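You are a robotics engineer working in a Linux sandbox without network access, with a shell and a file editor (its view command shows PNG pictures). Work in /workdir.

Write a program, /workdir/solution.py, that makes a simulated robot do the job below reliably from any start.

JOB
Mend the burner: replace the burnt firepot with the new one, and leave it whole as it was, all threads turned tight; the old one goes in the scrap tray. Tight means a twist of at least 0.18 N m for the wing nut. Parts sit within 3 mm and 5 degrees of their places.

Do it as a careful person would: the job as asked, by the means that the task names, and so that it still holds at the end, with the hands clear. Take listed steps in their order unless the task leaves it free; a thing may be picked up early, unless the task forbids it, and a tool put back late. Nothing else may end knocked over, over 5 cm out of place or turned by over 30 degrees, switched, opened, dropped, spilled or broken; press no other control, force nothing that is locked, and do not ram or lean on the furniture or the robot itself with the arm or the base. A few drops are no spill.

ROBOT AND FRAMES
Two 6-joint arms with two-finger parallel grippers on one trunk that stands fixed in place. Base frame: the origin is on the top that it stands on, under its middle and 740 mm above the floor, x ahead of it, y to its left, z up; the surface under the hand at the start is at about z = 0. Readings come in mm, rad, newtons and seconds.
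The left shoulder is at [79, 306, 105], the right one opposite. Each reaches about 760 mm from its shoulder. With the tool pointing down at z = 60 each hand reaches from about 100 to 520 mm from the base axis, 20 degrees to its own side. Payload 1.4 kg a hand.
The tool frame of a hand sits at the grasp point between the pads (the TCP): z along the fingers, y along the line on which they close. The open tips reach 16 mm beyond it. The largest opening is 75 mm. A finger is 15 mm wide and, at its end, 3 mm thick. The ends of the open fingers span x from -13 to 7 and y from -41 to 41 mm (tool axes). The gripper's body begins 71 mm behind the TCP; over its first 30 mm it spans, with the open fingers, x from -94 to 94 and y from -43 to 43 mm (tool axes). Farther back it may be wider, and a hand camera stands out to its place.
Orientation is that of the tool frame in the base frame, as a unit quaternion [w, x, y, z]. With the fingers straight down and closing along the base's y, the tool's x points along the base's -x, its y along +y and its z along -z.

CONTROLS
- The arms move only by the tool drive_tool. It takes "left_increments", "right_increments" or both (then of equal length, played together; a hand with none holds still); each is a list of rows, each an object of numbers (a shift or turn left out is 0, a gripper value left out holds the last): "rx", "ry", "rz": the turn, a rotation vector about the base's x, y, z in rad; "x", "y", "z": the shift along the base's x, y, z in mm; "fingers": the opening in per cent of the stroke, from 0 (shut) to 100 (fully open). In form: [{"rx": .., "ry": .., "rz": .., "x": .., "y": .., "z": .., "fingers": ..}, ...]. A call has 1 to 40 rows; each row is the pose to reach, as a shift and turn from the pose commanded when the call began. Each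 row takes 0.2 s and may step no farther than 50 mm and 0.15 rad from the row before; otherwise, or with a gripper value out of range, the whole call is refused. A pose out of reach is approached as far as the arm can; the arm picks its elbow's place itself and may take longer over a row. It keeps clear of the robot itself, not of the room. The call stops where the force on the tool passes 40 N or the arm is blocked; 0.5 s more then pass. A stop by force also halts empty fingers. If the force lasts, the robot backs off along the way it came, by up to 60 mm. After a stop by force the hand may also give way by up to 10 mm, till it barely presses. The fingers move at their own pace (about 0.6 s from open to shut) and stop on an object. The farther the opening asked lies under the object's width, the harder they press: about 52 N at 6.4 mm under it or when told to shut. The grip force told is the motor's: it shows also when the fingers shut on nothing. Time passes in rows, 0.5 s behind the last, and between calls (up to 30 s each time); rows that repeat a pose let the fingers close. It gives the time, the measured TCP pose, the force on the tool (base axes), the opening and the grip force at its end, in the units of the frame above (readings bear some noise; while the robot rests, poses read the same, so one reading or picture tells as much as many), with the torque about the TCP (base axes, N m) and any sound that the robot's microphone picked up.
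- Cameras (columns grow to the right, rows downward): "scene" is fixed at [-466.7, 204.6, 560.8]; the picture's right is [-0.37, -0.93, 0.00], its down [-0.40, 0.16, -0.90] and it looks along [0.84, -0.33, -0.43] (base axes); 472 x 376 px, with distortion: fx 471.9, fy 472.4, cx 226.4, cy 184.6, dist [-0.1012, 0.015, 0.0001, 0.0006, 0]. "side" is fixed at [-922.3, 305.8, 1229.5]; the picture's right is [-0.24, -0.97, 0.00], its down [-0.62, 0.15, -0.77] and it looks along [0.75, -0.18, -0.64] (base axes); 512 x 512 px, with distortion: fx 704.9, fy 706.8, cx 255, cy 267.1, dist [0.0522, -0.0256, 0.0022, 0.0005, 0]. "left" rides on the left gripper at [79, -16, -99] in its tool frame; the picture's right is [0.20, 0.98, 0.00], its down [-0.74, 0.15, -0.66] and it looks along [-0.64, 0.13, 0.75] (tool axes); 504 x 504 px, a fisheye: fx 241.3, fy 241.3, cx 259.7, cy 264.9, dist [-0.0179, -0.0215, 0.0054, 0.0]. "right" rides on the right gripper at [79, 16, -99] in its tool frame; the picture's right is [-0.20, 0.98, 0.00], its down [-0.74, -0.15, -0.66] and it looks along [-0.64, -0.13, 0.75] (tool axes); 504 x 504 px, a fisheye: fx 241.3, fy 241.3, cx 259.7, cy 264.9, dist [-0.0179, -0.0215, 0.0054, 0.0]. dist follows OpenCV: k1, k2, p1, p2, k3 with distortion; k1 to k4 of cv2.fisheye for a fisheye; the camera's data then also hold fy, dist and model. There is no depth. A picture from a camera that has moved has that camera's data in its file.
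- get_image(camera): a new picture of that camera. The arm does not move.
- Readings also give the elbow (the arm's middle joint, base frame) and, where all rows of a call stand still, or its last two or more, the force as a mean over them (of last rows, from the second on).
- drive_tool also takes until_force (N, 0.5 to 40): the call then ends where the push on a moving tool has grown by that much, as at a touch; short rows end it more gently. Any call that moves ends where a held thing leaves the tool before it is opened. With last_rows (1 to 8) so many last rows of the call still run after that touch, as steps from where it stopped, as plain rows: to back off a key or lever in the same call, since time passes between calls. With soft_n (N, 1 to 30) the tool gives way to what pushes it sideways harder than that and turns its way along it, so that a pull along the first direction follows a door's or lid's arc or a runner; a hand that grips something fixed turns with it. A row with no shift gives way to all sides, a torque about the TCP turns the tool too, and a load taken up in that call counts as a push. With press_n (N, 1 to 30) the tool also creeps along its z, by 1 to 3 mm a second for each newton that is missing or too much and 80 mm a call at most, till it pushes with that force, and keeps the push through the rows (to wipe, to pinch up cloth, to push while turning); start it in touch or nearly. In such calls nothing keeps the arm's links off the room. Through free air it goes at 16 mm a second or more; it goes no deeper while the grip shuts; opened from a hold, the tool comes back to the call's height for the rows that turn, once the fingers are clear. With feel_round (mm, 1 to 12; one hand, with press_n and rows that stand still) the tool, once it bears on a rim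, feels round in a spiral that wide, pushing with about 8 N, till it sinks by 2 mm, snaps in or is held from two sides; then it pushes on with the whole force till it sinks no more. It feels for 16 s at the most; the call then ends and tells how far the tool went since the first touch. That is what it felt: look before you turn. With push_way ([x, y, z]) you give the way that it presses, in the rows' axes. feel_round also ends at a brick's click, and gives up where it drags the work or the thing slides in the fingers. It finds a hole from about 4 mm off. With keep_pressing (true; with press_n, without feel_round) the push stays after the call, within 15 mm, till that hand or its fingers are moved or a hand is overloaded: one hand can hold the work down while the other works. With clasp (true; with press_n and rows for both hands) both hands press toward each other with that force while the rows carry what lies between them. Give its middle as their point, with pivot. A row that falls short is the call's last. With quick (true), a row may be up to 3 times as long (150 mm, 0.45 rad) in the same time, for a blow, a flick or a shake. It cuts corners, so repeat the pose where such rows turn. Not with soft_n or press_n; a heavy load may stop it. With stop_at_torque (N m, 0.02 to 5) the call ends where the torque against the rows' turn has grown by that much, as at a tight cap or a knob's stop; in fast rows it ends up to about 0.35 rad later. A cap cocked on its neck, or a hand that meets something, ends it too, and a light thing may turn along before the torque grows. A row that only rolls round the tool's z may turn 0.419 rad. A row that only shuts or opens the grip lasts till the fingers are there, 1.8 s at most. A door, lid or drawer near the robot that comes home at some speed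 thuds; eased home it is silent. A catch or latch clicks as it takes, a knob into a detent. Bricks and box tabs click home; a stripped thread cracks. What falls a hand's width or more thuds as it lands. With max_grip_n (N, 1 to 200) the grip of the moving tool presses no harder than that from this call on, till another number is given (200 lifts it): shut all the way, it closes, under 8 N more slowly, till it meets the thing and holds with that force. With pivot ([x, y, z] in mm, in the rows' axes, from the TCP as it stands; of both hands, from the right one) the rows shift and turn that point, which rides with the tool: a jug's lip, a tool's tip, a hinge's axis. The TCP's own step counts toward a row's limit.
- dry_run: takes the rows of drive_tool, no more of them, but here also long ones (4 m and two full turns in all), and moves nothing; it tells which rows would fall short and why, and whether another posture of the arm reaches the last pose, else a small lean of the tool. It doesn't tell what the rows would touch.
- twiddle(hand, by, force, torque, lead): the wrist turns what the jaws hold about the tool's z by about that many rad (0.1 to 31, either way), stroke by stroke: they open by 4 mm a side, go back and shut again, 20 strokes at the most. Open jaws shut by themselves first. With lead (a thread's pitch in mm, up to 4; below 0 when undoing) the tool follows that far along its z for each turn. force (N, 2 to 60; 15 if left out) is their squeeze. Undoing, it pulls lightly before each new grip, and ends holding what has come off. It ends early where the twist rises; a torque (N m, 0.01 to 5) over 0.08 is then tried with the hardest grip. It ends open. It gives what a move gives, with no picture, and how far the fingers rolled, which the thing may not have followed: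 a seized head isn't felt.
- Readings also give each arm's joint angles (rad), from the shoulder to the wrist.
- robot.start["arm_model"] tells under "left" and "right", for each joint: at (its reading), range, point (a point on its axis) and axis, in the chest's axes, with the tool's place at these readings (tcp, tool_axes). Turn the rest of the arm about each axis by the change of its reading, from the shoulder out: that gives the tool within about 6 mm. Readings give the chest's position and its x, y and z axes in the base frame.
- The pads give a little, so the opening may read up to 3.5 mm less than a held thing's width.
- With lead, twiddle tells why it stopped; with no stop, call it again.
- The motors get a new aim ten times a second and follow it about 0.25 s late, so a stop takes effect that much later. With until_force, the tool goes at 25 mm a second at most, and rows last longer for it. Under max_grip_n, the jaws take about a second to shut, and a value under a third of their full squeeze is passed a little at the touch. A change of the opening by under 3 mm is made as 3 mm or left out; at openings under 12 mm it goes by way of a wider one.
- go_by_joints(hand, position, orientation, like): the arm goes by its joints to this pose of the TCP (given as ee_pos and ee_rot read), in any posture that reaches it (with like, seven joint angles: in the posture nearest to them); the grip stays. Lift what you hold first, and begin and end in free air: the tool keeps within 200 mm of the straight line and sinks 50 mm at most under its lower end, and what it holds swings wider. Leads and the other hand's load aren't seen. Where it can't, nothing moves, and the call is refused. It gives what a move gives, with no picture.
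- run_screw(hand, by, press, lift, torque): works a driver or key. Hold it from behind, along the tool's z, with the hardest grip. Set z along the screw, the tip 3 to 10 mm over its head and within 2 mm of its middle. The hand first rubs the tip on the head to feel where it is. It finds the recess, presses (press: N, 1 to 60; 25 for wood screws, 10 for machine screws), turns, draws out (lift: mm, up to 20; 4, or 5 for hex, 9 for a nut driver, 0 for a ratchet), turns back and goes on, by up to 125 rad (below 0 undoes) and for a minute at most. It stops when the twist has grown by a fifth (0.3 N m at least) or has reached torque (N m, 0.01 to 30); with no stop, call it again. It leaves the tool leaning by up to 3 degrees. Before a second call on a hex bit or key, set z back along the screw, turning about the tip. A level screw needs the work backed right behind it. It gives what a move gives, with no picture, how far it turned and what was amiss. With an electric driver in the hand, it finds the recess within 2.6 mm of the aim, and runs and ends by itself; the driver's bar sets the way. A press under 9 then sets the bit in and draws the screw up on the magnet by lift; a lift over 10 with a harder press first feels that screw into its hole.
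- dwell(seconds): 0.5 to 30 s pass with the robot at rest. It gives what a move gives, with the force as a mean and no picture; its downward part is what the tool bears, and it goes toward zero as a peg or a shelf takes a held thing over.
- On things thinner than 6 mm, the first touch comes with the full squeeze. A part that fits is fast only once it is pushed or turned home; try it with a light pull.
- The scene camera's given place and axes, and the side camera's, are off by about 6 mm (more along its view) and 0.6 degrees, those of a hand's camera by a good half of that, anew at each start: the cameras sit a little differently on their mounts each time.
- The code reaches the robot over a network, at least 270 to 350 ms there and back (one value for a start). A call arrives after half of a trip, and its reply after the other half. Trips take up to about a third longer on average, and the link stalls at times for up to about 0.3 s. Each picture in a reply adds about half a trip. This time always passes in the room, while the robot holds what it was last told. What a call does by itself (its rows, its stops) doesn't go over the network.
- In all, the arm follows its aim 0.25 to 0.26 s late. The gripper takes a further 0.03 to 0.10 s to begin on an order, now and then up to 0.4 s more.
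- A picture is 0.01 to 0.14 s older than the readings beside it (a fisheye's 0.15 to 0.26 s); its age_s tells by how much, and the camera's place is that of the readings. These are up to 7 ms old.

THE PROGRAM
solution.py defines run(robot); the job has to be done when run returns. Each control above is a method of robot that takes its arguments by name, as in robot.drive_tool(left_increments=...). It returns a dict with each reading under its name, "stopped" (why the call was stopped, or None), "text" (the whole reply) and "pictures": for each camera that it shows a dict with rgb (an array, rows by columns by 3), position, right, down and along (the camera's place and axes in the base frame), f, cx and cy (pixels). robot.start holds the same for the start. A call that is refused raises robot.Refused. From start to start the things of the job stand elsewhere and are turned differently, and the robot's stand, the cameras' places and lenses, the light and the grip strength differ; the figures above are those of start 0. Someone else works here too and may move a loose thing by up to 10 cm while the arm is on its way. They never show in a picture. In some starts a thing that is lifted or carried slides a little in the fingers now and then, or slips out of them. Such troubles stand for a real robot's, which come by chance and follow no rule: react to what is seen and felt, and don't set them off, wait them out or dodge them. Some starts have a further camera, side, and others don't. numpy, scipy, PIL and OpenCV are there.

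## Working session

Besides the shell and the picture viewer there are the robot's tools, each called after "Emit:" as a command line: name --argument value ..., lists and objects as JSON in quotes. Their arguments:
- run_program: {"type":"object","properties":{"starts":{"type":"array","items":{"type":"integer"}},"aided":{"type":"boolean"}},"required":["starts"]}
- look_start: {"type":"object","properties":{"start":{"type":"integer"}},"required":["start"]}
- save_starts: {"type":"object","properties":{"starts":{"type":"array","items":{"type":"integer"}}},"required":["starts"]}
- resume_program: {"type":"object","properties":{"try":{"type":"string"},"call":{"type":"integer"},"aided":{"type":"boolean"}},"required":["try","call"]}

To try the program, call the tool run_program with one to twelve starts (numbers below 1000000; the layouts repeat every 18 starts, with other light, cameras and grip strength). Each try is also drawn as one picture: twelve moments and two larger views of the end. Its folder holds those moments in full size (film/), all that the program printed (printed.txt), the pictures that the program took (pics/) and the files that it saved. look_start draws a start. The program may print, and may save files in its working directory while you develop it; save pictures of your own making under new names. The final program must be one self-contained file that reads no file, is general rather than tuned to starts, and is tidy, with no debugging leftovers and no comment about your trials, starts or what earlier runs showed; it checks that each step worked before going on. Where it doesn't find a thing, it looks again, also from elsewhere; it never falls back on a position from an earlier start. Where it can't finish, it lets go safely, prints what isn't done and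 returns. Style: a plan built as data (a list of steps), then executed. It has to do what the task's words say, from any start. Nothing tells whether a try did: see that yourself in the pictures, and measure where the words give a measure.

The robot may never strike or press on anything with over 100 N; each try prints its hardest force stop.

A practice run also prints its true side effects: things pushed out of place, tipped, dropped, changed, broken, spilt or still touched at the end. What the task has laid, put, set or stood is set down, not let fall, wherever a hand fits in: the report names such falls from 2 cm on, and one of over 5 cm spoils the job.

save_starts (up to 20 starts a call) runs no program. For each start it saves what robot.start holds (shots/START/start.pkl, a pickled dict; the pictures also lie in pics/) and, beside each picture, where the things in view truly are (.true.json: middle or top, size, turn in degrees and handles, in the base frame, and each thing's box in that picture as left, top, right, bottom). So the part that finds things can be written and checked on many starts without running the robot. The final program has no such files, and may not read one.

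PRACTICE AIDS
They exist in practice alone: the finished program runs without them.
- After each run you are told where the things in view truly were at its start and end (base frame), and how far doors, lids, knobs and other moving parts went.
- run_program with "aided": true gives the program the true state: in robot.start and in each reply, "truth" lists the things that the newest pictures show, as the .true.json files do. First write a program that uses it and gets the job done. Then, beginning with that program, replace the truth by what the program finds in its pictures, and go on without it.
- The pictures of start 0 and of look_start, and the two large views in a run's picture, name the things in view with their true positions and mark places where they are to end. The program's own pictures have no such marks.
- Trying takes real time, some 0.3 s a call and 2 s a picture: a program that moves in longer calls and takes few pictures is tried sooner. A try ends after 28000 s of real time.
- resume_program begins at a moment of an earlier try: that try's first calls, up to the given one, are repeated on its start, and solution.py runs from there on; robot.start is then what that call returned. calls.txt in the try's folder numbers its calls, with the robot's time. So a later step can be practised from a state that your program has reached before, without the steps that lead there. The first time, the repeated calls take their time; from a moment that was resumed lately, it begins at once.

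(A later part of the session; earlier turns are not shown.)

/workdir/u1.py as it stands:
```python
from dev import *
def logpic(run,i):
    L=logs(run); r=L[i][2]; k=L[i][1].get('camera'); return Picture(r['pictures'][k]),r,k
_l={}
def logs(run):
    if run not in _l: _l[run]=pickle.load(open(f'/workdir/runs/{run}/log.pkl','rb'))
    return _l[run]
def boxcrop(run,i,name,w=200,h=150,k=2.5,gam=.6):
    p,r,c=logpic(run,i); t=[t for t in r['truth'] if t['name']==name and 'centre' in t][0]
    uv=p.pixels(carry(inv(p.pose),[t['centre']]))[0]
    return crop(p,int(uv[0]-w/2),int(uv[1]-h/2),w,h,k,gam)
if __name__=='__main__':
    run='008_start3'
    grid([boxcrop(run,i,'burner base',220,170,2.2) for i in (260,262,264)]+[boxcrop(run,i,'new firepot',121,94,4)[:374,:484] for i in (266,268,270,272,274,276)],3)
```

```bash
cd /workdir; sed -n 341,700p src/h_*.py; cat src/i_*.py src/rec.py src/z_dev.py
```

```text
        """Leave a held thing at place() on the table or in the tray, by touch."""
        def goal():
            return place() @ inv(thing.local)

        hand = self.busy = thing.holder
        if support:
            self.come_to(hand, goal, support, 55)
            self.aim(hand, lambda: raised(goal(), 28), support, 1.5)
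        else:
            self.room.travel(hand, hand.solve(hand.leaning(raised(goal(), 50)))[0])
            self.watch(hand)
        hand.reach(raised(goal(), 14), 2)
        height = hand.lower(goal(), np.arange(4, -21, -4))
        if abs(height) > 13 or not hand.holds(thing):
            raise Trouble("the %s didn't come to stand" % thing.name)
        self.leave(thing, place(), support, ((2, 2, 1.5), (0.3, 0.3, 4)))
        if not self.watch(hand, support, thing):
            thing.lose()
        hand.rise(25)

    def park(self, thing, onward=None):
        """Leave a held thing on the free table, lying as it did, where it can be taken in one of the onward ways."""
        spot = self.free_spot(thing, thing.lie.tilt, onward)
        if spot is None:
            raise Trouble("there is no free spot for the " + thing.name)
        self.set_down(thing, lambda: spot)

    def take(self, thing, ways):
        """Pick a thing up in one of these ways; where none suits the place it lies at, move it instead."""
        pinches = [Way(cost + 12, hand, grasp) for cost, grasp in thing.pinches() for hand in self.hands]
        direct = self.best_pick(thing, ways, thing.pose, thing.holder)
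        easy = self.best_pick(thing, self.ways(thing, thing.lie) + sorted(pinches, key=first), thing.pose, thing.holder)
        if not easy.hand:
            thing.lose()
            raise Trouble("no hand reaches the " + thing.name)
        if direct.cost < easy.cost + ways[0].cost + 7:
            self.pick(thing, direct)
        else:
            self.pick(thing, easy)
            self.park(thing, ways)
            if not easy.grasp.hold.leans:
                thing.lose()

    def tip(self, thing):
        """Let a held thing go at the tilt from which it rolls on toward standing."""
        spot = self.free_spot(thing, thing.lie.release)
        if spot is None:
            self.park(thing, self.ways_to_tip(thing))
        else:
            self.set_down(thing, lambda: spot)
            thing.lose()

    def stand_up(self, thing):
        """See to it that a part which may have fallen is found, and the right way up."""
        for _ in range(16):
            if not thing.known:
                self.search(thing)
            elif thing.standing:
                return
            elif thing.held:
                self.tip(thing)
            else:
                self.take(thing, self.ways_to_tip(thing))
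        raise Trouble("the %s won't stand" % thing.name)

    def fetch(self, thing, seat):
        """Get a thing into a hand that can bring it to the seat; gives the pose or the strokes that go with the grasp."""
        for _ in range(5):
            self.stand_up(thing)
            if not thing.held:
                self.take(thing, self.ways_to(thing, seat))
            if thing.held:
                effort, way = self.way_in(thing.holder, thing, thing.grasp, seat)
                if effort < np.inf:
                    return way
                self.park(thing, self.ways_to(thing, seat))
        raise Trouble("I can't get a good hold of the " + thing.name)

    def lay_aside(self, thing, seat):
        """Stand a thing on the table, clear of the burner, where it can be taken for the seat."""
        for _ in range(4):
            self.stand_up(thing)
            points = carry(thing.pose, thing.points)
            if not thing.held:
                if thing.pose[2, 3] < 8 and min(other.distance(points).min() for other in self.room.obstacles([thing])) > 25:
                    return
                self.take(thing, self.ways_to(thing, seat))
            if thing.held:
                self.park(thing, self.ways_to(thing, seat))
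        raise Trouble("the %s doesn't come to lie clear" % thing.name)

    def lies_in(self, thing, tray):
        """Whether a thing lies level on the tray's floor; one that is lost is searched for first."""
        if not thing.known:
            self.search(thing)
        pose = inv(tray.pose) @ thing.pose
        level = tilt_of(pose @ inv(thing.resting(thing.lie.tilt))) < 0.1 and carry(pose, thing.corners)[:, 2].min() < 14
        return level and not thing.held and (np.abs(carry(pose, thing.middle)[:2]) < 32).all()

    def discard(self, thing, seat):
        """Stand a thing in the tray."""
        if not self.lies_in(thing, seat.support):
            pose = self.fetch(thing, seat)
            self.set_down(thing, lambda: seat.support.pose @ pose, seat.support)
            if not self.lies_in(thing, seat.support):
                raise Trouble("the %s doesn't stand well in the %s" % (thing.name, seat.support.name))

    def off_seat(self, thing, seat):
        return inv(seat.support.pose @ flat(seat.x, 0, 0, seat.z)) @ thing.pose

    def seated(self, thing, seat):
        off = self.off_seat(thing, seat)
        return norm(off[:2, 3]) < 3 and abs(off[2, 3]) < 3.5 and tilt_of(off) < np.radians(3.5)

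    def fit_in(self, thing, seat):
        """Put the pot into its pocket, or the bar over its studs."""
        def goal(shift=(0, 0), height=0.0):
            return seat.support.pose @ pose @ frame((*shift, height)) @ inv(thing.local)

        pose = self.fetch(thing, seat)
        hand = thing.holder
        self.come_to(hand, goal, seat.support, seat.entry + 50)
        self.aim(hand, lambda: goal(height=seat.entry + 16), seat.support, 1.5, looks=1)
        for shift in PECKS:
            self.aim(hand, lambda: goal(shift, seat.entry + 4), seat.support, 0.7, looks=4)
            hand.lower(goal(shift), np.r_[np.arange(seat.entry - 5, 0, -7), -2, -6])
            thing.loosen((1, 0, 1), (0, 3, 0))
            self.watch(hand, seat.support)
            if self.seated(thing, seat):
                break
            hand.go(hand.line(raised(hand.tool, goal(height=seat.entry + 6)[2, 3] - hand.tool[2, 3]), 6), free=False)
        else:
            raise Trouble("the %s won't go in" % thing.name)
        self.leave(thing, seat.support.pose @ pose, seat.support, ((1, 1, 2), (1, 2, 1)))
        if not self.watch(hand, seat.support, thing) or not self.seated(thing, seat):
            thing.lose()
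            raise Trouble("the %s doesn't sit in its place" % thing.name)
        thing.set(seat.support, flat(*thing.local[:2, 3], yaw_of(thing.local), seat.z))
        hand.rise(25)

    # -- the nuts

    def set_nut(self, nut, seat, yaw, height):
        nut.set(seat.support, flat(seat.x, 0, yaw, np.clip(height, seat.z, THREAD_START)))
        nut.lie, nut.width = nut.lies[0], nut.lies[0].hold.width

    def on_stud(self, nut, seat):
        """Whether a nut is on this stud; one that is lost is searched for first."""
        if not nut.known:
            self.search(nut)
            off = self.off_seat(nut, seat)
            if norm(off[:2, 3]) < 7 and tilt_of(off) < 0.3 and off[2, 3] > -6:
                self.set_nut(nut, seat, yaw_of(off), seat.z + off[2, 3])
        return nut.holder is seat.support

    def come_to_nut(self, nut, seat, twist):
        """Bring open fingers round a nut on its stud, twisted so against its wings; gives the strokes and their yaw."""
        height = nut.local[2, 3]
        _, hand, grasp = self.ways_to(nut, seat)[0]
        strokes = self.way_in(hand, nut, grasp, seat)[1]
        self.come_to(hand, lambda: strokes.pose(strokes.low + np.pi / 2, height), seat.support, 65, STROKE_OPENING)
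        grasp = next((way.grasp for way in self.ways_to(nut, seat) if way.hand is hand), grasp)
        strokes = self.way_in(hand, nut, grasp, seat)[1] or strokes
        for end in (strokes.high, strokes.low):
            self.come_to(hand, lambda: strokes.pose(end, height), seat.support, 45)
        nut.loosen((0.3, 0.3, 1.0), (0, 0, 50))
        self.check(hand, nut)
        self.set_nut(nut, seat, yaw_of(nut.local), nut.local[2, 3])
        height = nut.local[2, 3]
        yaw = strokes.low + (yaw_of(nut.local) + twist - strokes.low) % np.pi
        self.come_to(hand, lambda: strokes.pose(yaw, height), seat.support, 35)
        self.aim(hand, lambda: strokes.pose(yaw, height + 14), seat.support, 1.5, looks=1)
        return strokes, yaw

    def stroke(self, strokes, nut, yaws, step, limit):
        """Shut the fingers on a nut and turn it from one yaw to the other; tells whether that met this torque."""
        hand, height = strokes.hand, nut.local[2, 3]
        hand.reach(strokes.pose(yaws[0], height), 1.4, 10, tries=2, free=False)
        end = max(height + PITCH * (yaws[1] - yaws[0]) / (2 * np.pi), strokes.seat.z)
        stopped = hand.drive(strokes.sweep(yaws, (height, end), step), 0, free=False, wait=1, quick=True, stop_at_torque=limit)
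        if not hand.holds(nut):
            raise Trouble("the fingers missed the " + nut.name)
        self.set_nut(nut, strokes.seat, yaws[1] + TWIST * np.sign(yaws[0] - yaws[1]), end)
        return bool(stopped)

    def lifts_off(self, strokes, nut, yaw):
        """Lift a gripped nut off its stud, if a light pull moves it."""
        hand = strokes.hand
        if not strokes.comes_up(yaw, nut.local[2, 3]):
            return False
        self.taken(hand, nut, flat(0, 0, TWIST) @ strokes.grasp)
        hand.rise(12, 5, free=False)
        self.watch(hand, strokes.seat.support)
        hand.rise(20)
        return True

    def unscrew(self, nut, seat):
        """Turn a nut off its stud by half turns, and lift it."""
        strokes, yaw = self.come_to_nut(nut, seat, TWIST)
        hand = strokes.hand
        if nut.local[2, 3] > THREAD_START - 2.5:
            # At the end of the stud it may lie loose, or be caught askew: then it is first turned in.
            hand.reach(strokes.pose(yaw, nut.local[2, 3]), 1.4, 10, tries=2, free=False)
            hand.grip(0)
            if hand.holds(nut) and self.lifts_off(strokes, nut, yaw):
                return
            self.stroke(strokes, nut, (yaw, strokes.low), 0.2, 0.3)
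            strokes.swing((strokes.low, strokes.high), nut.local[2, 3])
            self.stroke(strokes, nut, (strokes.high, strokes.low), 0.2, 0.3)
            yaw = strokes.low
        for count in range(20):
            height = nut.local[2, 3]
            if count % 3 == 1:
                self.aim(hand, lambda: strokes.pose(yaw, height), seat.support, 1.3, looks=1, free=False)
            near_end = height > THREAD_START - 2
            if self.stroke(strokes, nut, (yaw, strokes.high), 0.1 if count < 2 else 0.3, 0.45 if near_end else 1.0):
                raise Trouble("the %s is jammed" % nut.name)
            if near_end and self.lifts_off(strokes, nut, strokes.high):
                return
            yaw = strokes.low
            strokes.swing((strokes.high, yaw), nut.local[2, 3])
        raise Trouble("the %s doesn't come off" % nut.name)

    def take_off(self, nut, seat):
        """Unscrew a nut and stand it on the table."""
        if self.on_stud(nut, seat):
            self.unscrew(nut, seat)
        self.lay_aside(nut, seat)

    def start_thread(self, nut, seat):
        """Set a nut on its stud and give it half a turn, till it holds against a pull; gives the strokes."""
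        def goal(shift=(0, 0), height=STUD_TOP):
            strokes.take(frame((*shift, 0)) @ inv(nut.local))
            return strokes.pose(strokes.high, height)

        strokes = self.fetch(nut, seat)
        hand, ends, pressed = strokes.hand, (strokes.high, strokes.low), THREAD_START - 4.5
        self.come_to(hand, goal, seat.support, 35)
        for shift in PECKS:
            self.aim(hand, lambda: goal(height=STUD_TOP + 9), seat.support, 1.3, looks=1)
            self.aim(hand, lambda: goal(shift, STUD_TOP + 2.8), seat.support, 0.6, looks=4)
            hand.go(hand.line(goal(shift, pressed), 3), free=False)
            goal()
            hand.go(strokes.sweep(ends, (pressed, pressed), 0.14), free=False)
            if not hand.holds(nut):
                raise Trouble("the %s has left the fingers" % nut.name)
            if not strokes.comes_up(strokes.low, THREAD_START - 1):
                hand.load = None
                self.set_nut(nut, seat, strokes.low + TWIST, THREAD_START - PITCH / 2)
                return strokes
            hand.go(strokes.sweep(ends[::-1], (STUD_TOP + 9,) * 2, 0.14))
            nut.loosen((1, 0, 1), (0, 3, 0))
        self.recover()
        self.park(nut, self.ways_to(nut, seat))
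        raise Trouble("the %s doesn't take the thread" % nut.name)

    def screw_on(self, nut, seat):
        """Run a nut down its stud by half turns, and turn it tight."""
        if self.on_stud(nut, seat) and nut.local[2, 3] > THREAD_START - 1.5:
            self.unscrew(nut, seat)
        if nut.holder is seat.support:
            strokes, yaw = self.come_to_nut(nut, seat, -TWIST)
        else:
            strokes = self.start_thread(nut, seat)
            strokes.swing((strokes.low, strokes.high), nut.local[2, 3])
            yaw = strokes.high
        hand, friction = strokes.hand, [0.08]
        for count in range(20):
            height = nut.local[2, 3]
            if count % 3 == 0:
                self.aim(hand, lambda: strokes.pose(yaw, height), seat.support, 1.3, looks=1, free=False)
            step, limit = (0.3, 0.3) if height > seat.z + 1.7 else (0.085, 0.17)
            if not self.stroke(strokes, nut, (yaw, strokes.low), step, limit):
                friction.append(hand.torque[2])
            elif self.tighten(strokes, nut, np.median(friction) + TIGHT):
                break
            yaw = strokes.high
            strokes.swing((strokes.low, yaw), nut.local[2, 3])
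        else:
            raise Trouble("the %s doesn't get tight" % nut.name)
        hand.let_go(STROKE_OPENING)
        hand.rise(30, 10)
        nut.loosen((0.3, 0.3, 2.5), (0, 0, 20))
        if not self.watch(hand, seat.support, nut) or not self.seated(nut, seat):
            raise Trouble("the %s isn't down on the bar" % nut.name)
        hand.rise(25)

    def tighten(self, strokes, nut, enough):
        """Turn on by small steps till the twist reads enough; False where the stroke ends first."""
        hand, height = strokes.hand, nut.local[2, 3]
        off = yaw_of(inv(strokes.seat.support.pose) @ hand.tool @ inv(strokes.grasp)) - strokes.low
        twists = [hand.torque[2]]
        for yaw in np.arange(strokes.low + wrap(off - np.pi / 2) + np.pi / 2, strokes.low, -0.045)[1:]:
            hand.drive([hand.solve(strokes.pose(yaw, height))[0]], free=False)
            twists.append(hand.torque[2])
            if np.mean(twists[-2:]) > enough or twists[-1] > enough + 0.12:
                self.set_nut(nut, strokes.seat, yaw + TWIST, height)
                return True
        return False

    # -- when something goes wrong

    def recover(self):
        """Bring the busy hand into free air, with its load if it still has it."""
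        hand = self.busy
        if hand is None:
            return
        if hand.load:
            hand.grip(0)
            if not hand.holds(hand.load):
                hand.load.lose()
                hand.load = None
        if not hand.load:
            hand.let_go(min(max(hand.gap + 20, STROKE_OPENING), STROKE))
        if self.room.clearance(hand, hand.angles)[0] < 25:
            hand.rise(45, 10, free=False)

    def give_up(self):
        """Stand down what a hand still holds, and lift the hands."""
        for hand in self.hands:
            if hand.load:
                self.park(hand.load)
        self.rest()
# ---------------------------------------------------------------- the plan

Step = namedtuple("Step", "action thing seat words")

PLAN = [
    Step(Job.wake, None, None, "lift the hands"),
    Step(Job.survey, None, None, "find the things"),
    Step(Job.take_off, "first nut", "first stud", "unscrew the first wing nut and lay it aside"),
    Step(Job.take_off, "second nut", "second stud", "unscrew the second wing nut and lay it aside"),
    Step(Job.lay_aside, "bar", "pillars", "lay the baffle bar aside"),
    Step(Job.discard, "old pot", "tray", "put the burnt firepot in the scrap tray"),
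    Step(Job.fit_in, "new pot", "pocket", "set the new firepot in the burner"),
    Step(Job.fit_in, "bar", "pillars", "put the baffle bar back"),
    Step(Job.screw_on, "first nut", "first stud", "screw the first wing nut on, tight"),
    Step(Job.screw_on, "second nut", "second stud", "screw the second wing nut on, tight"),
    Step(Job.rest, None, None, "take the hands clear"),
]
TRIES = 10


def attempt(robot, action, *arguments):
    """Do something; tells whether it went well, and prints why if it didn't."""
    try:
        action(*arguments)
        return True
    except (Trouble, robot.Refused, np.linalg.LinAlgError) as trouble:
        print("Trouble:", str(trouble)[:110])
        return False


def run(robot):
    job = Job(robot)
    for number, step in enumerate(PLAN):
        arguments = (job.things[step.thing], job.seats[step.seat]) if step.thing else ()
        for _ in range(TRIES):
            if attempt(robot, step.action, job, *arguments):
                break
            attempt(robot, job.recover)
        else:
            attempt(robot, job.give_up)
            print("Not done:", "; ".join(left.words for left in PLAN[number:]))
            return
    print("The burner is mended.")
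import pickle as _pk, time as _tm
class Recorder:
    """Development only: keeps every call and reply; can first play back an earlier log."""
    def __init__(self, robot, replay=None):
        self.robot=robot; self.Refused=robot.Refused if robot else ValueError; self.old=[]
        if replay:
            self.old=_pk.load(open(replay[0],'rb'))[:replay[1]+1]
        self.start=self.old[0][2] if replay else robot.start
        self.log=[('start',{},self.start)]
    def __getattr__(self,name):
        def call(**k):
            i=len(self.log)
            if i<len(self.old):
                assert self.old[i][0]==name,(i,name,self.old[i][0])
                self.log.append(self.old[i]); return self.old[i][2]
            if self.robot is None: raise SystemExit('end of log')
            r=getattr(self.robot,name)(**k); self.log.append((name,k,r)); return r
        return call
    @property
    def live(self): return len(self.log)>=len(self.old)
    def save(self):
        if self.robot is not None: _pk.dump(self.log,open('log.pkl','wb'))
# ---- development only
import traceback as _tb
class Dev:
    out=None; rec=None; job=None; depth=0; hook=None
    names={'burner':'burner base','old pot':'burnt firepot','new pot':'new firepot','bar':'baffle bar','first nut':'wing nut','second nut':'wing nut','tray':'scrap tray','leaflet':'leaflet'}
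def _f(v,n=1): return '['+' '.join('%.*f'%(n,x) for x in np.ravel(v))+']'
def _p(P): return _f(np.r_[P[:3,3],np.degrees([yaw_of(P),tilt_of(P)])])
def note(*a):
    L=Dev.rec.log; t=next((r['t'] for _,_,r in reversed(L) if 't' in r),0)
    print(len(L)-1,round(t),' '*Dev.depth+str(a[0]),*a[1:],file=Dev.out,flush=True)
def _truth(thing):
    r=Dev.rec.log[-1][2]; c=[t for t in r.get('truth',[]) if t['name']==Dev.names.get(thing.name) and 'centre' in t]
    if not c: return ''
    P=thing.pose; mid=thing.place
    t=min(c,key=lambda t:norm(t['centre']-mid)); T=flat(*t['centre'][:2],np.radians(t['yaw']),t['centre'][2])@frame((0,-15*(thing.name=='burner'),0))
    return 'err '+_f(np.r_[mid-T[:3,3],np.degrees(wrap(yaw_of(P)-yaw_of(T),np.pi))],0)+' tilt%s'%t['tilt']
def _short(a):
    return a.name if isinstance(a,Thing) else a.side if isinstance(a,Hand) else '' if isinstance(a,(np.ndarray,Seat,list,Strokes,Way)) or callable(a) else '%.2f'%a if isinstance(a,float) else str(a)[:12]
def _trace(cls,name,after=None):
    old=getattr(cls,name)
    def new(self,*a,**k):
        if not after: note(name,*filter(None,map(_short,a)))
        Dev.depth+=1; t0=_tm.process_time()
        try: r=old(self,*a,**k)
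        except Exception as e:
            if not getattr(e,'noted',0): note('!!',repr(e)[:200]); e.noted=1
            raise
        finally: Dev.depth-=1
        if after: note(name,after(self,r,*a,**k),'cpu%.1f'%(_tm.process_time()-t0) if _tm.process_time()-t0>1.5 else '')
        return r
    new.__name__=name; setattr(cls,name,new); return new
_fits=[]
def _keep(name):
    old=getattr(Eyes,name)
    def new(self,p,t): f=old(self,p,t); _fits.append((name,f)); return f
    setattr(Eyes,name,new)
_keep('expected'); _keep('elsewhere')
_see=Eyes.see
def _see2(self,p,t):
    del _fits[:]; before=self.view(p,t)[0]; t0=_tm.process_time(); r=_see(self,p,t); after=self.view(p,t)[0]; d=apart(before,after)
    note('see',t.name,'OK' if r else 'NO',*['%s%.2f/%.0f/c%.0f%s'%(n[:2],f.share,f.count,f.cost,'/%.2f'%f.colour if n[1]=='l' else '') for n,f in _fits],'d',_f(np.r_[d[:3],np.degrees(d[3:])]),
         'loc' if t.holder else 'at',_p(t.local) if not isinstance(t.holder,Hand) else _f(np.r_[t.local[:3,3],np.degrees(turn_of(t.local@frame(axes=DOWN)))]),_truth(t),'cpu%.1f'%(_tm.process_time()-t0) if _tm.process_time()-t0>1.5 else '')
    if Dev.hook: Dev.hook(self,p,t,list(_fits),before)
    return r
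Eyes.see=_see2
for _n in 'wake survey search look_for come_to aim pick set_down park take tip fetch lay_aside discard fit_in come_to_nut take_off unscrew start_thread screw_on recover give_up rest'.split():
    _o=getattr(Job,_n); _w=_trace(Job,_n)
    PLAN[:]=[s._replace(action=_w) if s.action is _o else s for s in PLAN]
_trace(Job,'ways',lambda s,r,t,*a:' '.join('%s%.1f/%.0f'%(h.side[0],c,np.degrees(np.pi-tilt_of(g.pose))) for c,h,g in r[:3]))
_trace(Eyes,'track_down',lambda s,r,p,t,reach:'%s %s reach %d %s inb %s lie %s %s'%(t.name,r,reach,_p(t.pose),_f(carry(inv(Dev.job.burner.pose),t.place),0),t.lie.tilt,_truth(t)))
_trace(Job,'free_spot',lambda s,r,*a:None if r is None else _p(r))
_trace(Job,'tighten',lambda s,r,st,n,e:'%s enough %.2f read %.2f'%(r,e,st.hand.torque[2]))
_trace(Job,'seated',lambda s,r,t,seat:'%s %s'%(r,_p(inv(flat(seat.x,0,0,seat.z))@inv(seat.support.pose)@t.pose)))
_trace(Job,'taken',lambda s,r,h,t,g:'%s gap %.1f lean %.0f'%(h.side,h.gap,np.degrees(np.pi-tilt_of(g))))
_trace(Job,'set_nut',lambda s,r,n,seat,y,h:'%.2f '%h+'gap %.1f tq %.2f F%s %s'%(s.busy.gap,s.busy.torque[2],_f(s.busy.force,0),_truth(n)) if s.busy else '')
_trace(Eyes,'discover',lambda s,r,p,t:'%s %s %s %s'%(t.name,r,_p(t.pose),_truth(t)))
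_trace(Room,'way',lambda s,r,h,*a:'%s vias %d gap %.0f'%(h.side,len(r[0])-1,r[1]))
_trace(Hand,'find_mount',lambda s,r,*a:'%.2f'%r)
_trace(Hand,'reach',lambda s,r,P,*a,**k:'miss %.1f'%s.miss(P)+' '+_f(s.tool[:3,3]-P[:3,3])+' F'+_f(s.force,0))
_trace(Hand,'lower',lambda s,r,*a,**k:'%.1f'%r+' F'+_f(s.force,0))
_trace(Strokes,'comes_up',lambda s,r,y,h:'%s %.1f F%s'%(r,s.hand.tool[2,3]-s.pose(y,h)[2,3],_f(s.hand.force,0)))
_send=Hand.send
def _send2(self,*a,**k):
    r=_send(self,*a,**k)
    if r: note('STOP',self.side,str(r)[:90],'F',_f(self.force,0),'tq%.2f'%self.torque[2])
    return r
Hand.send=_send2
_init=Job.__init__
def _init2(self,r): Dev.job=self; _init(self,r)
Job.__init__=_init2
# test drops, for practice runs only
import os as _os
Dev.pending=None; Dev.done=set()
def _arm():
    start=int(_os.getcwd().split('start')[-1]) if 'start' in _os.getcwd() else 0
    Dev.rng=np.random.default_rng(start); old=Job.taken
    def taken(self,hand,thing,grasp):
        old(self,hand,thing,grasp); Dev.pending=None
        if (thing.name,Dev.step<6) not in Dev.done:
            Dev.done.add((thing.name,Dev.step<6))
            if start>17 and Dev.rng.random()<DROPS.get((thing.name,Dev.step<6),0): Dev.pending=int(Dev.rng.choice([Dev.rng.integers(5,11),Dev.rng.integers(5,11),Dev.rng.integers(5,24)]))
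    Job.taken=taken; send=Hand.send
    def send3(self,poses,opening=None,*a,**k):
        if Dev.pending is None or not self.load or opening is not None: return send(self,poses,opening,*a,**k)
        if len(poses)<Dev.pending: Dev.pending-=len(poses); return send(self,poses,opening,*a,**k)
        n,Dev.pending=Dev.pending,None; send(self,poses[:n],opening,*a,**k); t=self.load
        note('TESTDROP',t.name,_p(t.pose),'in burner',_p(inv(Dev.job.burner.pose)@t.pose))
        send(self,[self.command]*3,min(self.gap+6,75)); send(self,[self.command]*3,0); return 'test drop'
    Hand.send=send3
    def stepper(i,a):
        def f(*x): Dev.step=i; return a(*x)
        return f
    PLAN[:]=[s._replace(action=stepper(i,s.action)) for i,s in enumerate(PLAN)]
if DROPS: _arm(); TRIES=6
_run=run
def run(robot):
    Dev.out=open('notes.txt','w'); Dev.rec=Recorder(robot,REPLAY); Dev.depth=0
    try: _run(Dev.rec)
    except Exception: note('CRASH',_tb.format_exc()); print('CRASH',_tb.format_exc()[-300:])
    finally: Dev.rec.save()
```

```bash
cd /workdir; grep -nE "TESTDROP|track_down|!!|STOP" runs/014_start11/notes.txt | cut -c1-200 | head -60; cat runs/014_start11/printed.txt | tail -30 | cut -c1-200
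```

```text
195:160 415    STOP left stopped in row 12 (left hand): the held thing left the tool; the commanded pose is now the F [0 -1 0] tq-0.03
196:160 415    !! Trouble('the left arm was stopped in row 12 (left hand): the held thing left the tool; the commanded pose is now the measured one')
205:170 433   track_down bar True reach 200 [326.6 59.3 0.0 77.6 0.0] inb [109 59 9] lie (0, 0) err [1 -3 0 -0] tilt0 cpu6.2
212:176 452   track_down bar True reach 50 [325.9 59.9 0.0 -102.2 0.0] inb [109 59 9] lie (0, 0) err [-0 -2 0 -0] tilt0 cpu4.8
232:209 504    !! Trouble('the fingers missed the bar')
242:219 523   track_down bar True reach 200 [326.1 59.4 0.0 -102.3 0.0] inb [109 59 8] lie (0, 0) err [0 -3 0 -0] tilt0 cpu7.5
249:225 546   track_down bar True reach 50 [326.1 59.5 0.0 77.6 0.0] inb [109 59 8] lie (0, 0) err [0 -2 0 -0] tilt0 cpu5.1
269:258 595    STOP left stopped in row 1 (left hand): the force on the tool passed its limit at 45 N (the readings F [-3 2 5] tq0.02
277:262 608    STOP left held back from a pose out of reach F [-6 6 -7] tq0.02
278:262 608    !! Trouble('the left arm was held back from a pose out of reach')
287:272 625   track_down bar True reach 200 [328.3 59.3 0.0 77.5 0.0] inb [110 60 7] lie (0, 0) err [2 -3 0 -0] tilt0 cpu6.5
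294:278 646   track_down bar True reach 50 [326.9 59.4 0.0 -102.2 0.0] inb [109 60 7] lie (0, 0) err [1 -3 0 -0] tilt0 cpu5.4
314:311 697    !! Trouble('the fingers missed the bar')
324:321 716   track_down bar True reach 200 [327.0 59.2 0.0 -102.4 0.0] inb [109 59 7] lie (0, 0) err [1 -3 0 -0] tilt0 cpu6.1
331:327 736   track_down bar True reach 50 [327.3 59.3 0.0 -102.4 0.0] inb [109 59 6] lie (0, 0) err [1 -3 0 -0] tilt0 cpu4.8
351:360 786    STOP left stopped in row 1 (left hand): the force on the tool passed its limit at 127 N (the reading F [1 -2 -2] tq0.00
352:360 786    !! Trouble('the fingers missed the bar')
362:370 804   track_down bar True reach 200 [327.7 58.9 0.0 77.5 0.0] inb [109 59 6] lie (0, 0) err [2 -2 0 -0] tilt0 cpu5.9
369:376 824   track_down bar True reach 50 [327.6 59.3 0.0 77.7 0.0] inb [110 60 6] lie (0, 0) err [2 -2 0 -0] tilt0 cpu5.9
389:409 878    STOP left stopped in row 1 (left hand): the force on the tool passed its limit at 527 N (the reading F [3 1 6] tq0.00
390:409 878    !! Trouble('the fingers missed the bar')
Trouble: the left arm was stopped in row 12 (left hand): th
Trouble: the fingers missed the bar
Trouble: the left arm was held back from a pose out of reac
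Trouble: the fingers missed the bar
Trouble: the fingers missed the bar
Trouble: the fingers missed the bar
Not done: lay the baffle bar aside; put the burnt firepot in the scrap tray; set the new firepot in the burner; put the baffle bar back; screw the first wing nut on, tight; screw the second wing nut o
```

```bash
cd /workdir; cat w6.py replay.py fake.py | cut -c1-220
```

```text
from u1 import *
class R:
    def __init__(s,start): s.start=start
_s={}
def seen(run):
    if run not in _s: _s[run]=pickle.load(open(f'/workdir/runs/{run}/seen.pkl','rb'))
    return _s[run]
def restore(job,st):
    B=job.eyes.belief; B.mean=st['mean'].copy()
    if 'cover' in st: B.cover=st['cover'].copy()
    H={h.side:h for h in job.hands}
    for k,v in st['hands'].items():
        for a,b in v.items():
            if a!='sag': setattr(H[k],a,b if a!='load' else job.things.get(b))
    for n,v in st['things'].items():
        t=job.things[n]; t.set(H.get(v['holder']) or job.things.get(v['holder']),v['local'],1.5,1); t.found=v['found']; t.lie=t.lies[v.get('lie',0)] if t.lies else None
def make(run,upto):
    L=logs(run); job=Job(R(L[0][2])); H={h.side:h for h in job.hands}
    for s in seen(run)['seen']:
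        if s['i']>upto: break
        if s['share']<.42: continue
        restore(job,s['state']); p=H[s['side']].frame_picture(L[s['i']][2]['pictures'][s['side']])
        for part in job.things.values():
            if part.lies and job.things[s['name']] in (part,part.holder): job.eyes.note_looks(p,part)
    return job
def pics(job,run,idx):
    L=logs(run); H={h.side:h for h in job.hands}; out=[]
    for i in idx:
        s=[s for s in seen(run)['seen'] if s['i']==i][0]; restore(job,s['state']); out.append(H[s['side']].frame_picture(L[i][2]['pictures'][s['side']]))
    return out
NAMES={'burner':'burner base','old pot':'burnt firepot','new pot':'new firepot','bar':'baffle bar','first nut':'wing nut','second nut':'wing nut','tray':'scrap tray'}
def tru(run,i,name): return [(np.round(t['centre']),round(t['yaw']),t['tilt']) for t in logs(run)[i][2]['truth'] if t['name']==NAMES[name] and 'centre' in t]
def show(job,ps,part,w=120,h=100,k=3):
    return [overlay(p,[(part.shape,inv(p.pose_at(job.eyes.belief.mean))@part.pose)],w,h,k) for p in ps]
def track(run,k):
    T=seen(run)['tracks'][k]; L=logs(run); job=Job(R(L[0][2])); H={h.side:h for h in job.hands}; restore(job,T['state']); ps=[]
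    for call,side,geared,gap in T['pictures']:
        h=H[side]; keep=h.geared,h.gap; h.geared,h.gap=geared,gap; ps.append(h.frame_picture(L[call][2]['pictures'][side])); h.geared,h.gap=keep; ps[-1].call=call
    part=job.things[T['name']]; part.looks=list(T['colours']); job.free_table=T['state']['free']
    return job,ps,part,T
def truths(run,i,name,back=12):
    for j in range(i,max(i-back,0),-1):
        t=tru(run,j,name)
        if len(t)>=(2 if 'nut' in name else 1): return t
    return tru(run,i,name)
"""Replays a run offline with the solution.py it was made with; saves every sighting and the job's state after each trouble and step."""
import sys,os,pickle,numpy as np
def state(job):
    name=lambda h:None if h is None else getattr(h,'name',None) or h.side
    return dict(mean=job.eyes.belief.mean.copy(),cover=job.eyes.belief.cover.copy(),free=job.free_table,busy=name(job.busy),
      hands={h.side:{k:getattr(h,k) for k in('geared','mount','command','opening','angles','gap')}|dict(load=name(h.load)) for h in job.hands},
      things={n:dict(holder=name(t.holder),local=t.local,pose=t.pose,found=t.found,lie=t.lies.index(t.lie) if getattr(t,'lies',0) else 0) for n,t in job.things.items()})
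def replay(run,hook=None):
    os.makedirs(f'/tmp/replay/{run}',exist_ok=True); os.chdir(f'/tmp/replay/{run}')
    G={}; exec(compile(open(f'/workdir/runs/{run}/solution.py').read(),'solution.py','exec'),G)
    G['REPLAY']=(f'/workdir/runs/{run}/log.pkl',10**6); D=G['Dev']; seen=[]; states={}
    def h(eyes,p,t,fits,before):
        seen.append(dict(i=len(D.rec.log)-1,name=t.name,side=p.hand.side,pose=eyes.view(p,t)[0],share=fits[0][1].share,camera=p.pose_at(eyes.belief.mean),state=state(D.job)))
        seen[-1]['state'].pop('cover'); seen[-1]['state'].pop('free')
    D.hook=h; old=G['note']
    def note(*a):
        if D.job is not None and hasattr(D.job,'busy') and (D.depth==0 or a[0] in('!!','taken','search','track_down','tip')): states[len(D.rec.log)-1]=state(D.job)|dict(at=a[0])
        old(*a)
    G['note']=note; td=getattr(G['Eyes'],'track_down',None); tracks=[]
    def td2(self,pictures,part,reach):
        tracks.append(dict(i=len(D.rec.log)-1,name=part.name,reach=reach,state=state(D.job),colours=list(getattr(part,'looks',None) or part.colours),pictures=[(p.call,p.hand.side,p.geared,p.gap) for p in pictures]))
        return td(self,pictures,part,reach)
    G['Eyes'].track_down=td2; look=G['Hand'].look
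    def look2(self):
        p=look(self); p.call=len(D.rec.log)-1; p.geared=self.geared; p.gap=self.gap; return p
    G['Hand'].look=look2
    drive=G['Hand'].drive; moves=[]
    def drive2(self,goals,opening=None,free=True,*a,**k):
        aims,exp=self.aims(goals); q0=self.angles; r=drive(self,goals,opening,free,*a,**k)
        moves.append(dict(i=len(D.rec.log)-1,side=self.side,free=free,stopped=r,load=self.load and self.load.name,aim=aims[-1],before=aims[-2] if len(aims)>1 else q0,q0=q0,q=self.angles,exp=exp,local=self.load and self.l
    G['Hand'].drive=drive2
    import io,contextlib
    try:
        with contextlib.redirect_stdout(io.StringIO()) as o: G['run'](None)
        if 'CRASH' in o.getvalue(): print('CRASH')
    except SystemExit: pass
    pickle.dump(dict(seen=seen,states=states,tracks=tracks,moves=moves),open(f'/workdir/runs/{run}/seen.pkl','wb'))
if __name__=='__main__':
    for r in sys.argv[1:]: replay(r); print(r,'done',flush=True)
"""A kinematic stand-in for the robot and the things, to catch plain bugs and check planning without the simulator."""
import pickle,json,sys,time,numpy as np,os
G={}; exec(compile(open('/workdir/solution.py').read(),'solution.py','exec'),G); globals().update({k:v for k,v in G.items() if not k.startswith('__')})
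class Fake:
    class Refused(Exception): pass
    def __init__(s,n):
        s.start=pickle.load(open(f'/workdir/shots/{n}/start.pkl','rb')); s.true={}
        for c in ('scene','side','left','right'):
            f=f'/workdir/shots/{n}/pics/000_{c}.true.json'
            for t in json.load(open(f))['things'] if os.path.exists(f) else []:
                if 'centre' in t: s.true[t['name']]=flat(*t['centre'][:2],np.radians(t['yaw']))@frame((0,-15*(t['name']=='burner base'),0))
        s.state={k:v for k,v in s.start.items() if k not in('pictures','truth')}; s.least={}; s.strokes=0
        s.L={h:Linkage(s.start,h) for h in('left','right')}; s.cmd={h:s.L[h].tool(s.L[h].angles(s.start[h+'_joint angles'])) for h in s.L}
        B=Belief(); s.leaf=Thing('leaflet',leaflet_shape(),B); s.leaf.set(None,s.true['leaflet'])
    def get_image(s,camera): s.state['t']+=.5; return {'pictures':{camera:s.start['pictures'][camera]}}
    def drive_tool(s,**k):
        s.state['stopped']=None; s.state['text']=''
        for h in s.L:
            rows=k.get(h+'_increments')
            if not rows: continue
            hand=Dev.job.hands[h=='right']
            last=T0=s.cmd[h]; L=s.L[h]; q=L.angles(s.state[h+'_joint angles']); F=FRICTION
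            assert 1<=len(rows)<=40
            for w in rows:
                T=frame(T0[:3,3]+[w['x'],w['y'],w['z']],turn([w['rx'],w['ry'],w['rz']])@T0[:3,:3]); d=apart(last,T); m=3 if k.get('quick') else 1
                assert np.linalg.norm(d[:3])<=50*m and np.linalg.norm(d[3:])<=.15*m,d
                a,st=L.solve(T); last=T
                if L.room(a)<-1e-3 or st<-.12: note('out of reach',h,L.room(a),st)
                a=a+hand.sag_slope(a)[:,-1]; q=np.clip(q,a-F,a+F)
                m,r=hand.balls(q,load=hand.burden); g=(s.leaf.distance(m)-r).min(); key=Fake.step
                s.least[key]=min(s.least.get(key,999),g)
                if 'fingers' in w: s.state[h+'_finger_gap']=max(w['fingers']*.75,Fake.width)
            s.cmd[h]=T; s.state[h+'_joint angles']=list(np.insert(q/L.signs+JOINT_ZEROS,2,0)); s.state['t']=round(s.state['t']+len(rows)*.2+.85,1)
            s.state[h+'_ft_torque']=[0,0,.05]
            if Fake.tight and k.get('stop_at_torque',1)<.2: s.state['stopped']='torque'; s.state[h+'_ft_torque']=[0,0,.5]
        return dict(s.state)
Fake.step='wake'; Fake.width=13.5; Fake.tight=True
def survey(job):
    r=Dev.rec.robot; Fake.step='survey'
    for hand,(swing,roll) in itertools.product(job.hands,OVERVIEWS[0]): job.room.travel(hand,high_posture(-swing*np.sign(hand.linkage.foot[1,3]),roll))
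    for n in('burner','tray','new pot','leaflet'): job.things[n].set(None,r.true[Dev.names[n]])
    cells=plane(TABLE_SPAN,CELL); bare=(cells[...,0]>110)&(cells[...,0]<800)&(abs(cells[...,1])<650)
    for n in('burner','tray','new pot','leaflet'): bare&=job.things[n].distance(cells+[0,0,1.])>12
    job.free_table=CELL*cv2.distanceTransform(np.pad(bare,1).astype(np.uint8),cv2.DIST_L2,5)[1:-1,1:-1]
PLAN[1]=PLAN[1]._replace(action=survey)
def wrapstep(a):
    def f(job,*x):
        Fake.step=a.__name__
        if x: Fake.width=x[0].lie.hold.width
        return a(job,*x)
    return f
PLAN[:]=[s._replace(action=wrapstep(s.action)) for s in PLAN]
Eyes.see=lambda *a:True
Hand.find_mount=lambda *a:1
def lower(self,pose,heights): self.go(self.line(pose,5),free=False); return 0
Hand.lower=lower
Strokes.comes_up=lambda s,y,h:Fake.step=='take_off'
Job.tighten=lambda *a:True
Recorder.save=lambda s:None
if __name__=='__main__':
    for n in map(int,sys.argv[1:]):
        os.makedirs(f'/tmp/fake/{n}',exist_ok=True); os.chdir(f'/tmp/fake/{n}')
        t=time.time(); r=Fake(n); print(n,end=' '); run(r)
        print('  cpu',round(time.time()-t),'t',round(r.state['t']),'calls',len(Dev.rec.log),'leaf',{k:int(v) for k,v in r.least.items() if v<30},[l.split()[3][0]+l.split()[-1] for l in open('notes.txt') if l.split()[2:3]
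```

```bash
cd /workdir; sed -n 180,232p runs/014_start11/notes.txt | cut -c1-200; sed -n 370,392p runs/014_start11/notes.txt | cut -c1-200; cat u1.py dev.py | cut -c1-200
```

```text
147 395     way left vias 0 gap 22 
149 398     see burner OK ex0.86/426/c0 d [-0.3 0.3 0.1 0.0 0.2 0.1] at [208.9 99.9 1.9 -47.9 0.3] err [0 -3 1 0] tilt0 
149 398    aim left burner 1.80
151 401     reach miss 1.1 [-0.6 0.7 -1.1] F[1 -2 2] 
152 401     see burner OK ex0.83/463/c0 d [-0.7 -0.2 0.2 0.0 0.2 -0.0] at [208.7 100.0 2.0 -47.9 0.3] err [0 -3 2 0] tilt0 
152 401    aim left burner 1.10
153 404     reach miss 0.3 [-0.0 0.2 -0.4] F[-0 -0 3] 
154 404     see burner OK ex0.82/477/c0 d [-0.3 0.0 0.2 -0.1 -0.0 0.1] at [208.6 100.2 2.2 -47.8 0.3] err [0 -3 2 0] tilt0 
156 407    taken left gap 23.6 lean 0 
158 409    see bar OK ex0.79/162/c0 d [0.2 -0.1 0.2 -0.0 -0.2 -0.1] loc [-1.2 -0.1 20.6 0.0 -0.7 0.1] err [-1 -1 2 0] tilt0 
159 411  ways l0.0/0 l1.2/8 l1.6/8 
159 411  park bar
159 411   free_spot [420.0 25.0 0.0 -150.0 0.0] 
159 411   set_down bar
159 411    way left vias 2 gap 28 
160 415    STOP left stopped in row 12 (left hand): the held thing left the tool; the commanded pose is now the F [0 -1 0] tq-0.03
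160 415    !! Trouble('the left arm was stopped in row 12 (left hand): the held thing left the tool; the commanded pose is now the measured one')
160 415 recover
163 420 lay_aside bar
163 420  search bar
164 421   way left vias 0 gap 38 
166 426   see burner OK ex0.84/247/c0 d [0.7 1.0 -1.5 0.3 -0.2 0.0] at [209.2 100.4 0.9 -47.8 0.1] err [0 -3 0 0] tilt0 
166 426   way left vias 0 gap 59 
168 429   way left vias 0 gap 49 
170 433   see burner OK ex0.75/174/c0 d [-0.2 -0.1 0.3 -0.1 -0.0 -0.1] at [209.2 100.5 1.0 -47.8 0.2] err [0 -2 1 0] tilt0 
170 433   track_down bar True reach 200 [326.6 59.3 0.0 77.6 0.0] inb [109 59 9] lie (0, 0) err [1 -3 0 -0] tilt0 cpu6.2
170 433   way left vias 0 gap 23 
172 444   see burner OK ex0.78/296/c0 d [-1.4 -0.1 0.3 0.1 0.2 0.1] at [208.7 100.9 1.3 -47.8 0.1] err [-0 -2 1 0] tilt0 
172 444   way left vias 0 gap 31 
174 448   see burner OK ex0.85/247/c0 d [-0.2 -0.8 0.2 -0.2 0.0 -0.1] at [208.5 101.0 1.3 -47.9 0.2] err [-0 -2 1 0] tilt0 
174 448   way left vias 2 gap 26 
176 452   see burner OK ex0.69/216/c0 d [0.3 0.2 0.5 0.0 0.1 0.1] at [208.5 100.8 1.5 -47.8 0.2] err [-0 -2 1 0] tilt0 
176 452   track_down bar True reach 50 [325.9 59.9 0.0 -102.2 0.0] inb [109 59 9] lie (0, 0) err [-0 -2 0 -0] tilt0 cpu4.8
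176 452  ways l0.0/0 l1.2/8 l1.6/8 
176 452  take bar
176 452   ways l0.0/0 l0.0/0 r1.0/0 
176 452   pick bar
176 452    come_to left bar 57 34.50
177 460     way left vias 0 gap 14 
179 462     see bar OK ex0.73/181/c0 d [0.2 -0.6 1.4 0.4 -0.2 -0.2] at [325.3 59.8 1.1 -102.4 0.4] err [-1 -2 1 -0] tilt0 
179 462    aim left bar 1.80
183 467     reach miss 9.3 [-0.4 -0.5 18.5] F[-0 -3 20] 
184 467     see bar OK ex0.70/184/c1 d [1.0 -1.0 -1.9 0.5 -0.1 -0.1] at [324.7 59.4 -0.2 -102.5 0.9] err [-1 -3 -0 -1] tilt0 
188 473     reach miss 10.2 [0.7 -0.4 20.1] F[-2 -3 24] 
189 473     see bar OK ex0.69/160/c0 d [0.7 -0.3 -0.6 -0.0 -0.1 0.0] at [324.6 59.1 -0.5 -102.5 0.9] err [-2 -3 -0 -1] tilt0 
193 478     reach miss 10.1 [0.6 -0.0 20.0] F[-4 -0 24] 
193 478    aim left bar 1.10
197 484     reach miss 19.0 [-1.0 1.5 37.7] F[-5 0 30] 
198 484     see bar OK ex0.69/152/c9 d [-1.0 -2.6 -4.7 -0.2 0.4 -0.0] at [324.2 59.2 -2.4 -102.5 1.0] err [-2 -3 -2 -1] tilt0 
202 492     reach miss 20.1 [-0.3 1.0 40.0] F[-5 -2 33] 
203 492     see bar OK ex0.68/155/c3 d [-0.7 -1.6 -2.6 -0.0 0.1 0.1] at [324.1 59.2 -3.2 -102.5 1.1] err [-2 -3 -3 -1] tilt0 
207 501     reach miss 20.9 [0.5 0.2 41.6] F[-5 -0 34] 
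209 504    !! Trouble('the fingers missed the bar')
376 824  ways l0.0/0 l1.2/8 l1.6/8 
376 824  take bar
376 824   ways l0.0/0 l0.0/0 r1.0/0 
376 824   pick bar
376 824    come_to left bar 57 34.50
377 832     way left vias 2 gap 11 
379 838     see bar OK ex0.83/206/c0 d [0.3 0.5 3.6 0.6 0.3 -0.1] at [327.2 59.8 2.7 77.6 0.7] err [1 -1 3 -0] tilt0 
379 838    aim left bar 1.80
383 844     reach miss 8.8 [-0.7 0.4 17.5] F[1 3 20] 
384 844     see bar OK ex0.81/205/c1 d [-0.2 0.5 -1.8 0.3 -0.2 -0.1] at [326.9 59.7 1.5 77.5 0.9] err [1 -1 2 -1] tilt0 
388 849     reach miss 9.6 [-0.4 0.4 18.9] F[0 6 24] 
389 849     see bar OK ex0.81/205/c0 d [-0.2 -0.1 -0.5 -0.1 0.0 0.0] at [327.0 59.6 1.3 77.5 0.8] err [1 -1 1 -1] tilt0 
393 854     reach miss 9.6 [-0.4 0.5 19.1] F[-1 4 24] 
393 854    aim left bar 1.10
397 860     reach miss 18.3 [-1.5 1.5 36.2] F[-2 8 30] 
398 860     see bar OK ex0.78/158/c8 d [0.7 1.9 -4.5 0.3 -0.1 -0.0] at [326.7 59.8 -0.6 77.5 0.9] err [1 -1 -1 -0] tilt0 
402 867     reach miss 19.5 [-1.0 0.7 38.7] F[-2 8 32] 
403 867     see bar OK ex0.80/193/c3 d [0.1 1.2 -2.4 0.1 -0.1 0.0] at [326.6 59.8 -1.4 77.5 0.8] err [1 -1 -1 -0] tilt0 
407 875     reach miss 20.3 [-0.3 0.5 40.5] F[-3 9 33] 
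409 878    STOP left stopped in row 1 (left hand): the force on the tool passed its limit at 527 N (the reading F [3 1 6] tq0.00
409 878    !! Trouble('the fingers missed the bar')
409 878 recover
412 883 give_up
from dev import *
def logpic(run,i):
    L=logs(run); r=L[i][2]; k=L[i][1].get('camera'); return Picture(r['pictures'][k]),r,k
_l={}
def logs(run):
    if run not in _l: _l[run]=pickle.load(open(f'/workdir/runs/{run}/log.pkl','rb'))
    return _l[run]
def boxcrop(run,i,name,w=200,h=150,k=2.5,gam=.6):
    p,r,c=logpic(run,i); t=[t for t in r['truth'] if t['name']==name and 'centre' in t][0]
    uv=p.pixels(carry(inv(p.pose),[t['centre']]))[0]
    return crop(p,int(uv[0]-w/2),int(uv[1]-h/2),w,h,k,gam)
if __name__=='__main__':
    run='008_start3'
    grid([boxcrop(run,i,'burner base',220,170,2.2) for i in (260,262,264)]+[boxcrop(run,i,'new firepot',121,94,4)[:374,:484] for i in (266,268,270,272,274,276)],3)
import numpy as np, cv2, json, pickle, glob, sys, time, os
np.set_printoptions(precision=2,suppress=True,linewidth=170)
def load(*names):
    g=globals()
    for n in names: exec(compile(open(f'/workdir/src/{n}.py').read(),n,'exec'),g)
from scipy.optimize import least_squares
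load('a_geom')
def getpic(path):
    d=json.load(open(path[:-4]+'.json')); d['rgb']=cv2.imread(path)[:,:,::-1]
    return Picture(d)
def crop(pic,x,y,w,h,k=3,gam=0.7):
    im=pic.rgb[:,:,::-1]
    im=cv2.copyMakeBorder(im,300,300,300,300,cv2.BORDER_CONSTANT)[y+300:y+h+300,x+300:x+w+300]
    im=(255*(im/255.)**gam).astype(np.uint8)
    return cv2.resize(im,None,fx=k,fy=k,interpolation=cv2.INTER_CUBIC)
def dots(im,uv,x,y,k,col=(0,255,0),r=1):
    for u,v in uv:
        if abs(u)<3000 and abs(v)<3000: cv2.circle(im,(int(round(((u-x+.5)*k-.5)*16)),int(round(((v-y+.5)*k-.5)*16))),int(r*16),col,-1,cv2.LINE_AA,4)
    return im
def overlay(pic,items,w=260,h=190,k=3,at=None,r=1):
    """items: list of (shape, pose in camera frame)"""
    uvs=[pic.pixels(carry(T,s.showing(inv(T)[:3,3])[:,:3])) for s,T in items]
    c=(uvs[0].max(0)+uvs[0].min(0))/2 if at is None else at
    x,y=int(np.clip(c[0],0,504)-w/2),int(np.clip(c[1],0,504)-h/2)
    im=crop(pic,x,y,w,h,k)
    for uv,col in zip(uvs,[(0,255,0),(255,0,255),(255,255,0),(0,0,255),(255,0,0)]*3): dots(im,uv,x,y,k,col,r)
    return im
def grid(ims,n,path='/workdir/pics/z.png'):
    ims=list(ims)
    while len(ims)%n: ims.append(np.zeros_like(ims[0]))
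    cv2.imwrite(path,np.vstack([np.hstack(ims[i:i+n]) for i in range(0,len(ims),n)]))
load('b_fit')
def bundle(build,x0,items,free=None,iters=6,spreads=(1.5,1.2,1,1,.8,.8),verbose=True):
    """items: list of [pic, pose, screens, key]; build(params dict,key)->Shape with stable edge order"""
    P=dict(x0); names=free or list(P)
    for it in range(iters):
        H=np.zeros((len(names),)*2); g=np.zeros(len(names)); cache={}
        for item in items:
            pic,T,scr,key=item[:4]
            if key not in cache:
                s=build(P,key); D=[]
                for n in names:
                    Q=dict(P);Q[n]+=1e-2; s2=build(Q,key)
                    from scipy.spatial import cKDTree
                    _,j=cKDTree(s2.edges[:,:3]).query(s.edges[:,:3])
                    d=(s2.edges[j,:3]-s.edges[:,:3])/1e-2; d[np.linalg.norm(d,axis=1)>5]=0
                    D.append(d)
                cache[key]=(s,np.stack(D,-1),cKDTree(s.edges[:,:3]))
            s,D,tree=cache[key]
            cov=item[4] if len(item)>4 else doubt(20,10)
            g0=item[5] if len(item)>5 else T
            f=settle(pic,s,T,g0,cov,scr,spreads=(spreads[it],)*3); T=item[1]=f.pose
            pts,uv,nr,w=outline(pic,s,T,scr)
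            off,tr=nearest_edges(pic,uv,nr,spreads[it]); h=w*tr/(tr+.15)
            J=np.einsum('ni,nij->nj',nr,slopes(pic,T,pts))
            Jp=np.einsum('nj,njk->nk',J[:,:3],D[tree.query(pts)[1]])
            A=J.T@(J*h[:,None])+np.linalg.inv(cov); Bm=J.T@(Jp*h[:,None])
            H+=Jp.T@(Jp*h[:,None])-Bm.T@np.linalg.solve(A,Bm)
            g+=Jp.T@(h*off)-Bm.T@np.linalg.solve(A,J.T@(h*off)-np.linalg.inv(cov)@apart(g0,T))
        d=np.linalg.solve(H+np.eye(len(names))*2,g)
        for n,v in zip(names,d): P[n]+=v
    if verbose: print({n:(round(float(P[n]),2),round(float(e),2)) for n,e in zip(names,np.sqrt(np.diag(np.linalg.inv(H+1e-3*np.eye(len(names))))))})
    return P
def tool_of(r,h):
    q=r[h+'_ee_rot']; return frame(r[h+'_ee_pos'],Rotation.from_quat(list(q[1:])+list(q[:1])).as_matrix())
load('c_arm','d_models','e_hand','f_room','g_sight','h_job')
def whole():
    return base_shape().add(pot_shape(),frame((0,0,22))).add(bar_shape(),frame((0,0,82)))
def truth(r,name):
    t=[t for t in r['truth'] if t['name']==name and 'centre' in t][0]
    return flat(t['centre'][0],t['centre'][1],np.radians(t['yaw']))
def scatter(x,y,c=None,xl=None,yl=None,w=250,h=230,title=''):
    im=np.full((h,w,3),255,np.uint8); xl=xl or (np.min(x),np.max(x)); yl=yl or (np.min(y),np.max(y))
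    X=lambda v:int(np.clip((v-xl[0])/(xl[1]-xl[0]+1e-9),0,1)*(w-11)+5); Y=lambda v:int((1-np.clip((v-yl[0])/(yl[1]-yl[0]+1e-9),0,1))*(h-21)+15)
    cv2.line(im,(X(0),0),(X(0),h),(200,)*3); cv2.line(im,(0,Y(0)),(w,Y(0)),(200,)*3); cv2.rectangle(im,(0,0),(w-1,h-1),(0,0,0))
    for a,b,k in zip(x,y,np.zeros(len(x)) if c is None else np.clip(c,-1,1)): cv2.circle(im,(X(a),Y(b)),2,(int(255*max(-k,0)),int(160*(1-abs(k))),int(255*max(k,0))),-1)
    cv2.putText(im,'%s x%.3g..%.3g y%.2g..%.2g'%(title,*xl,*yl),(3,11),0,.36,(0,0,0)); return im
```

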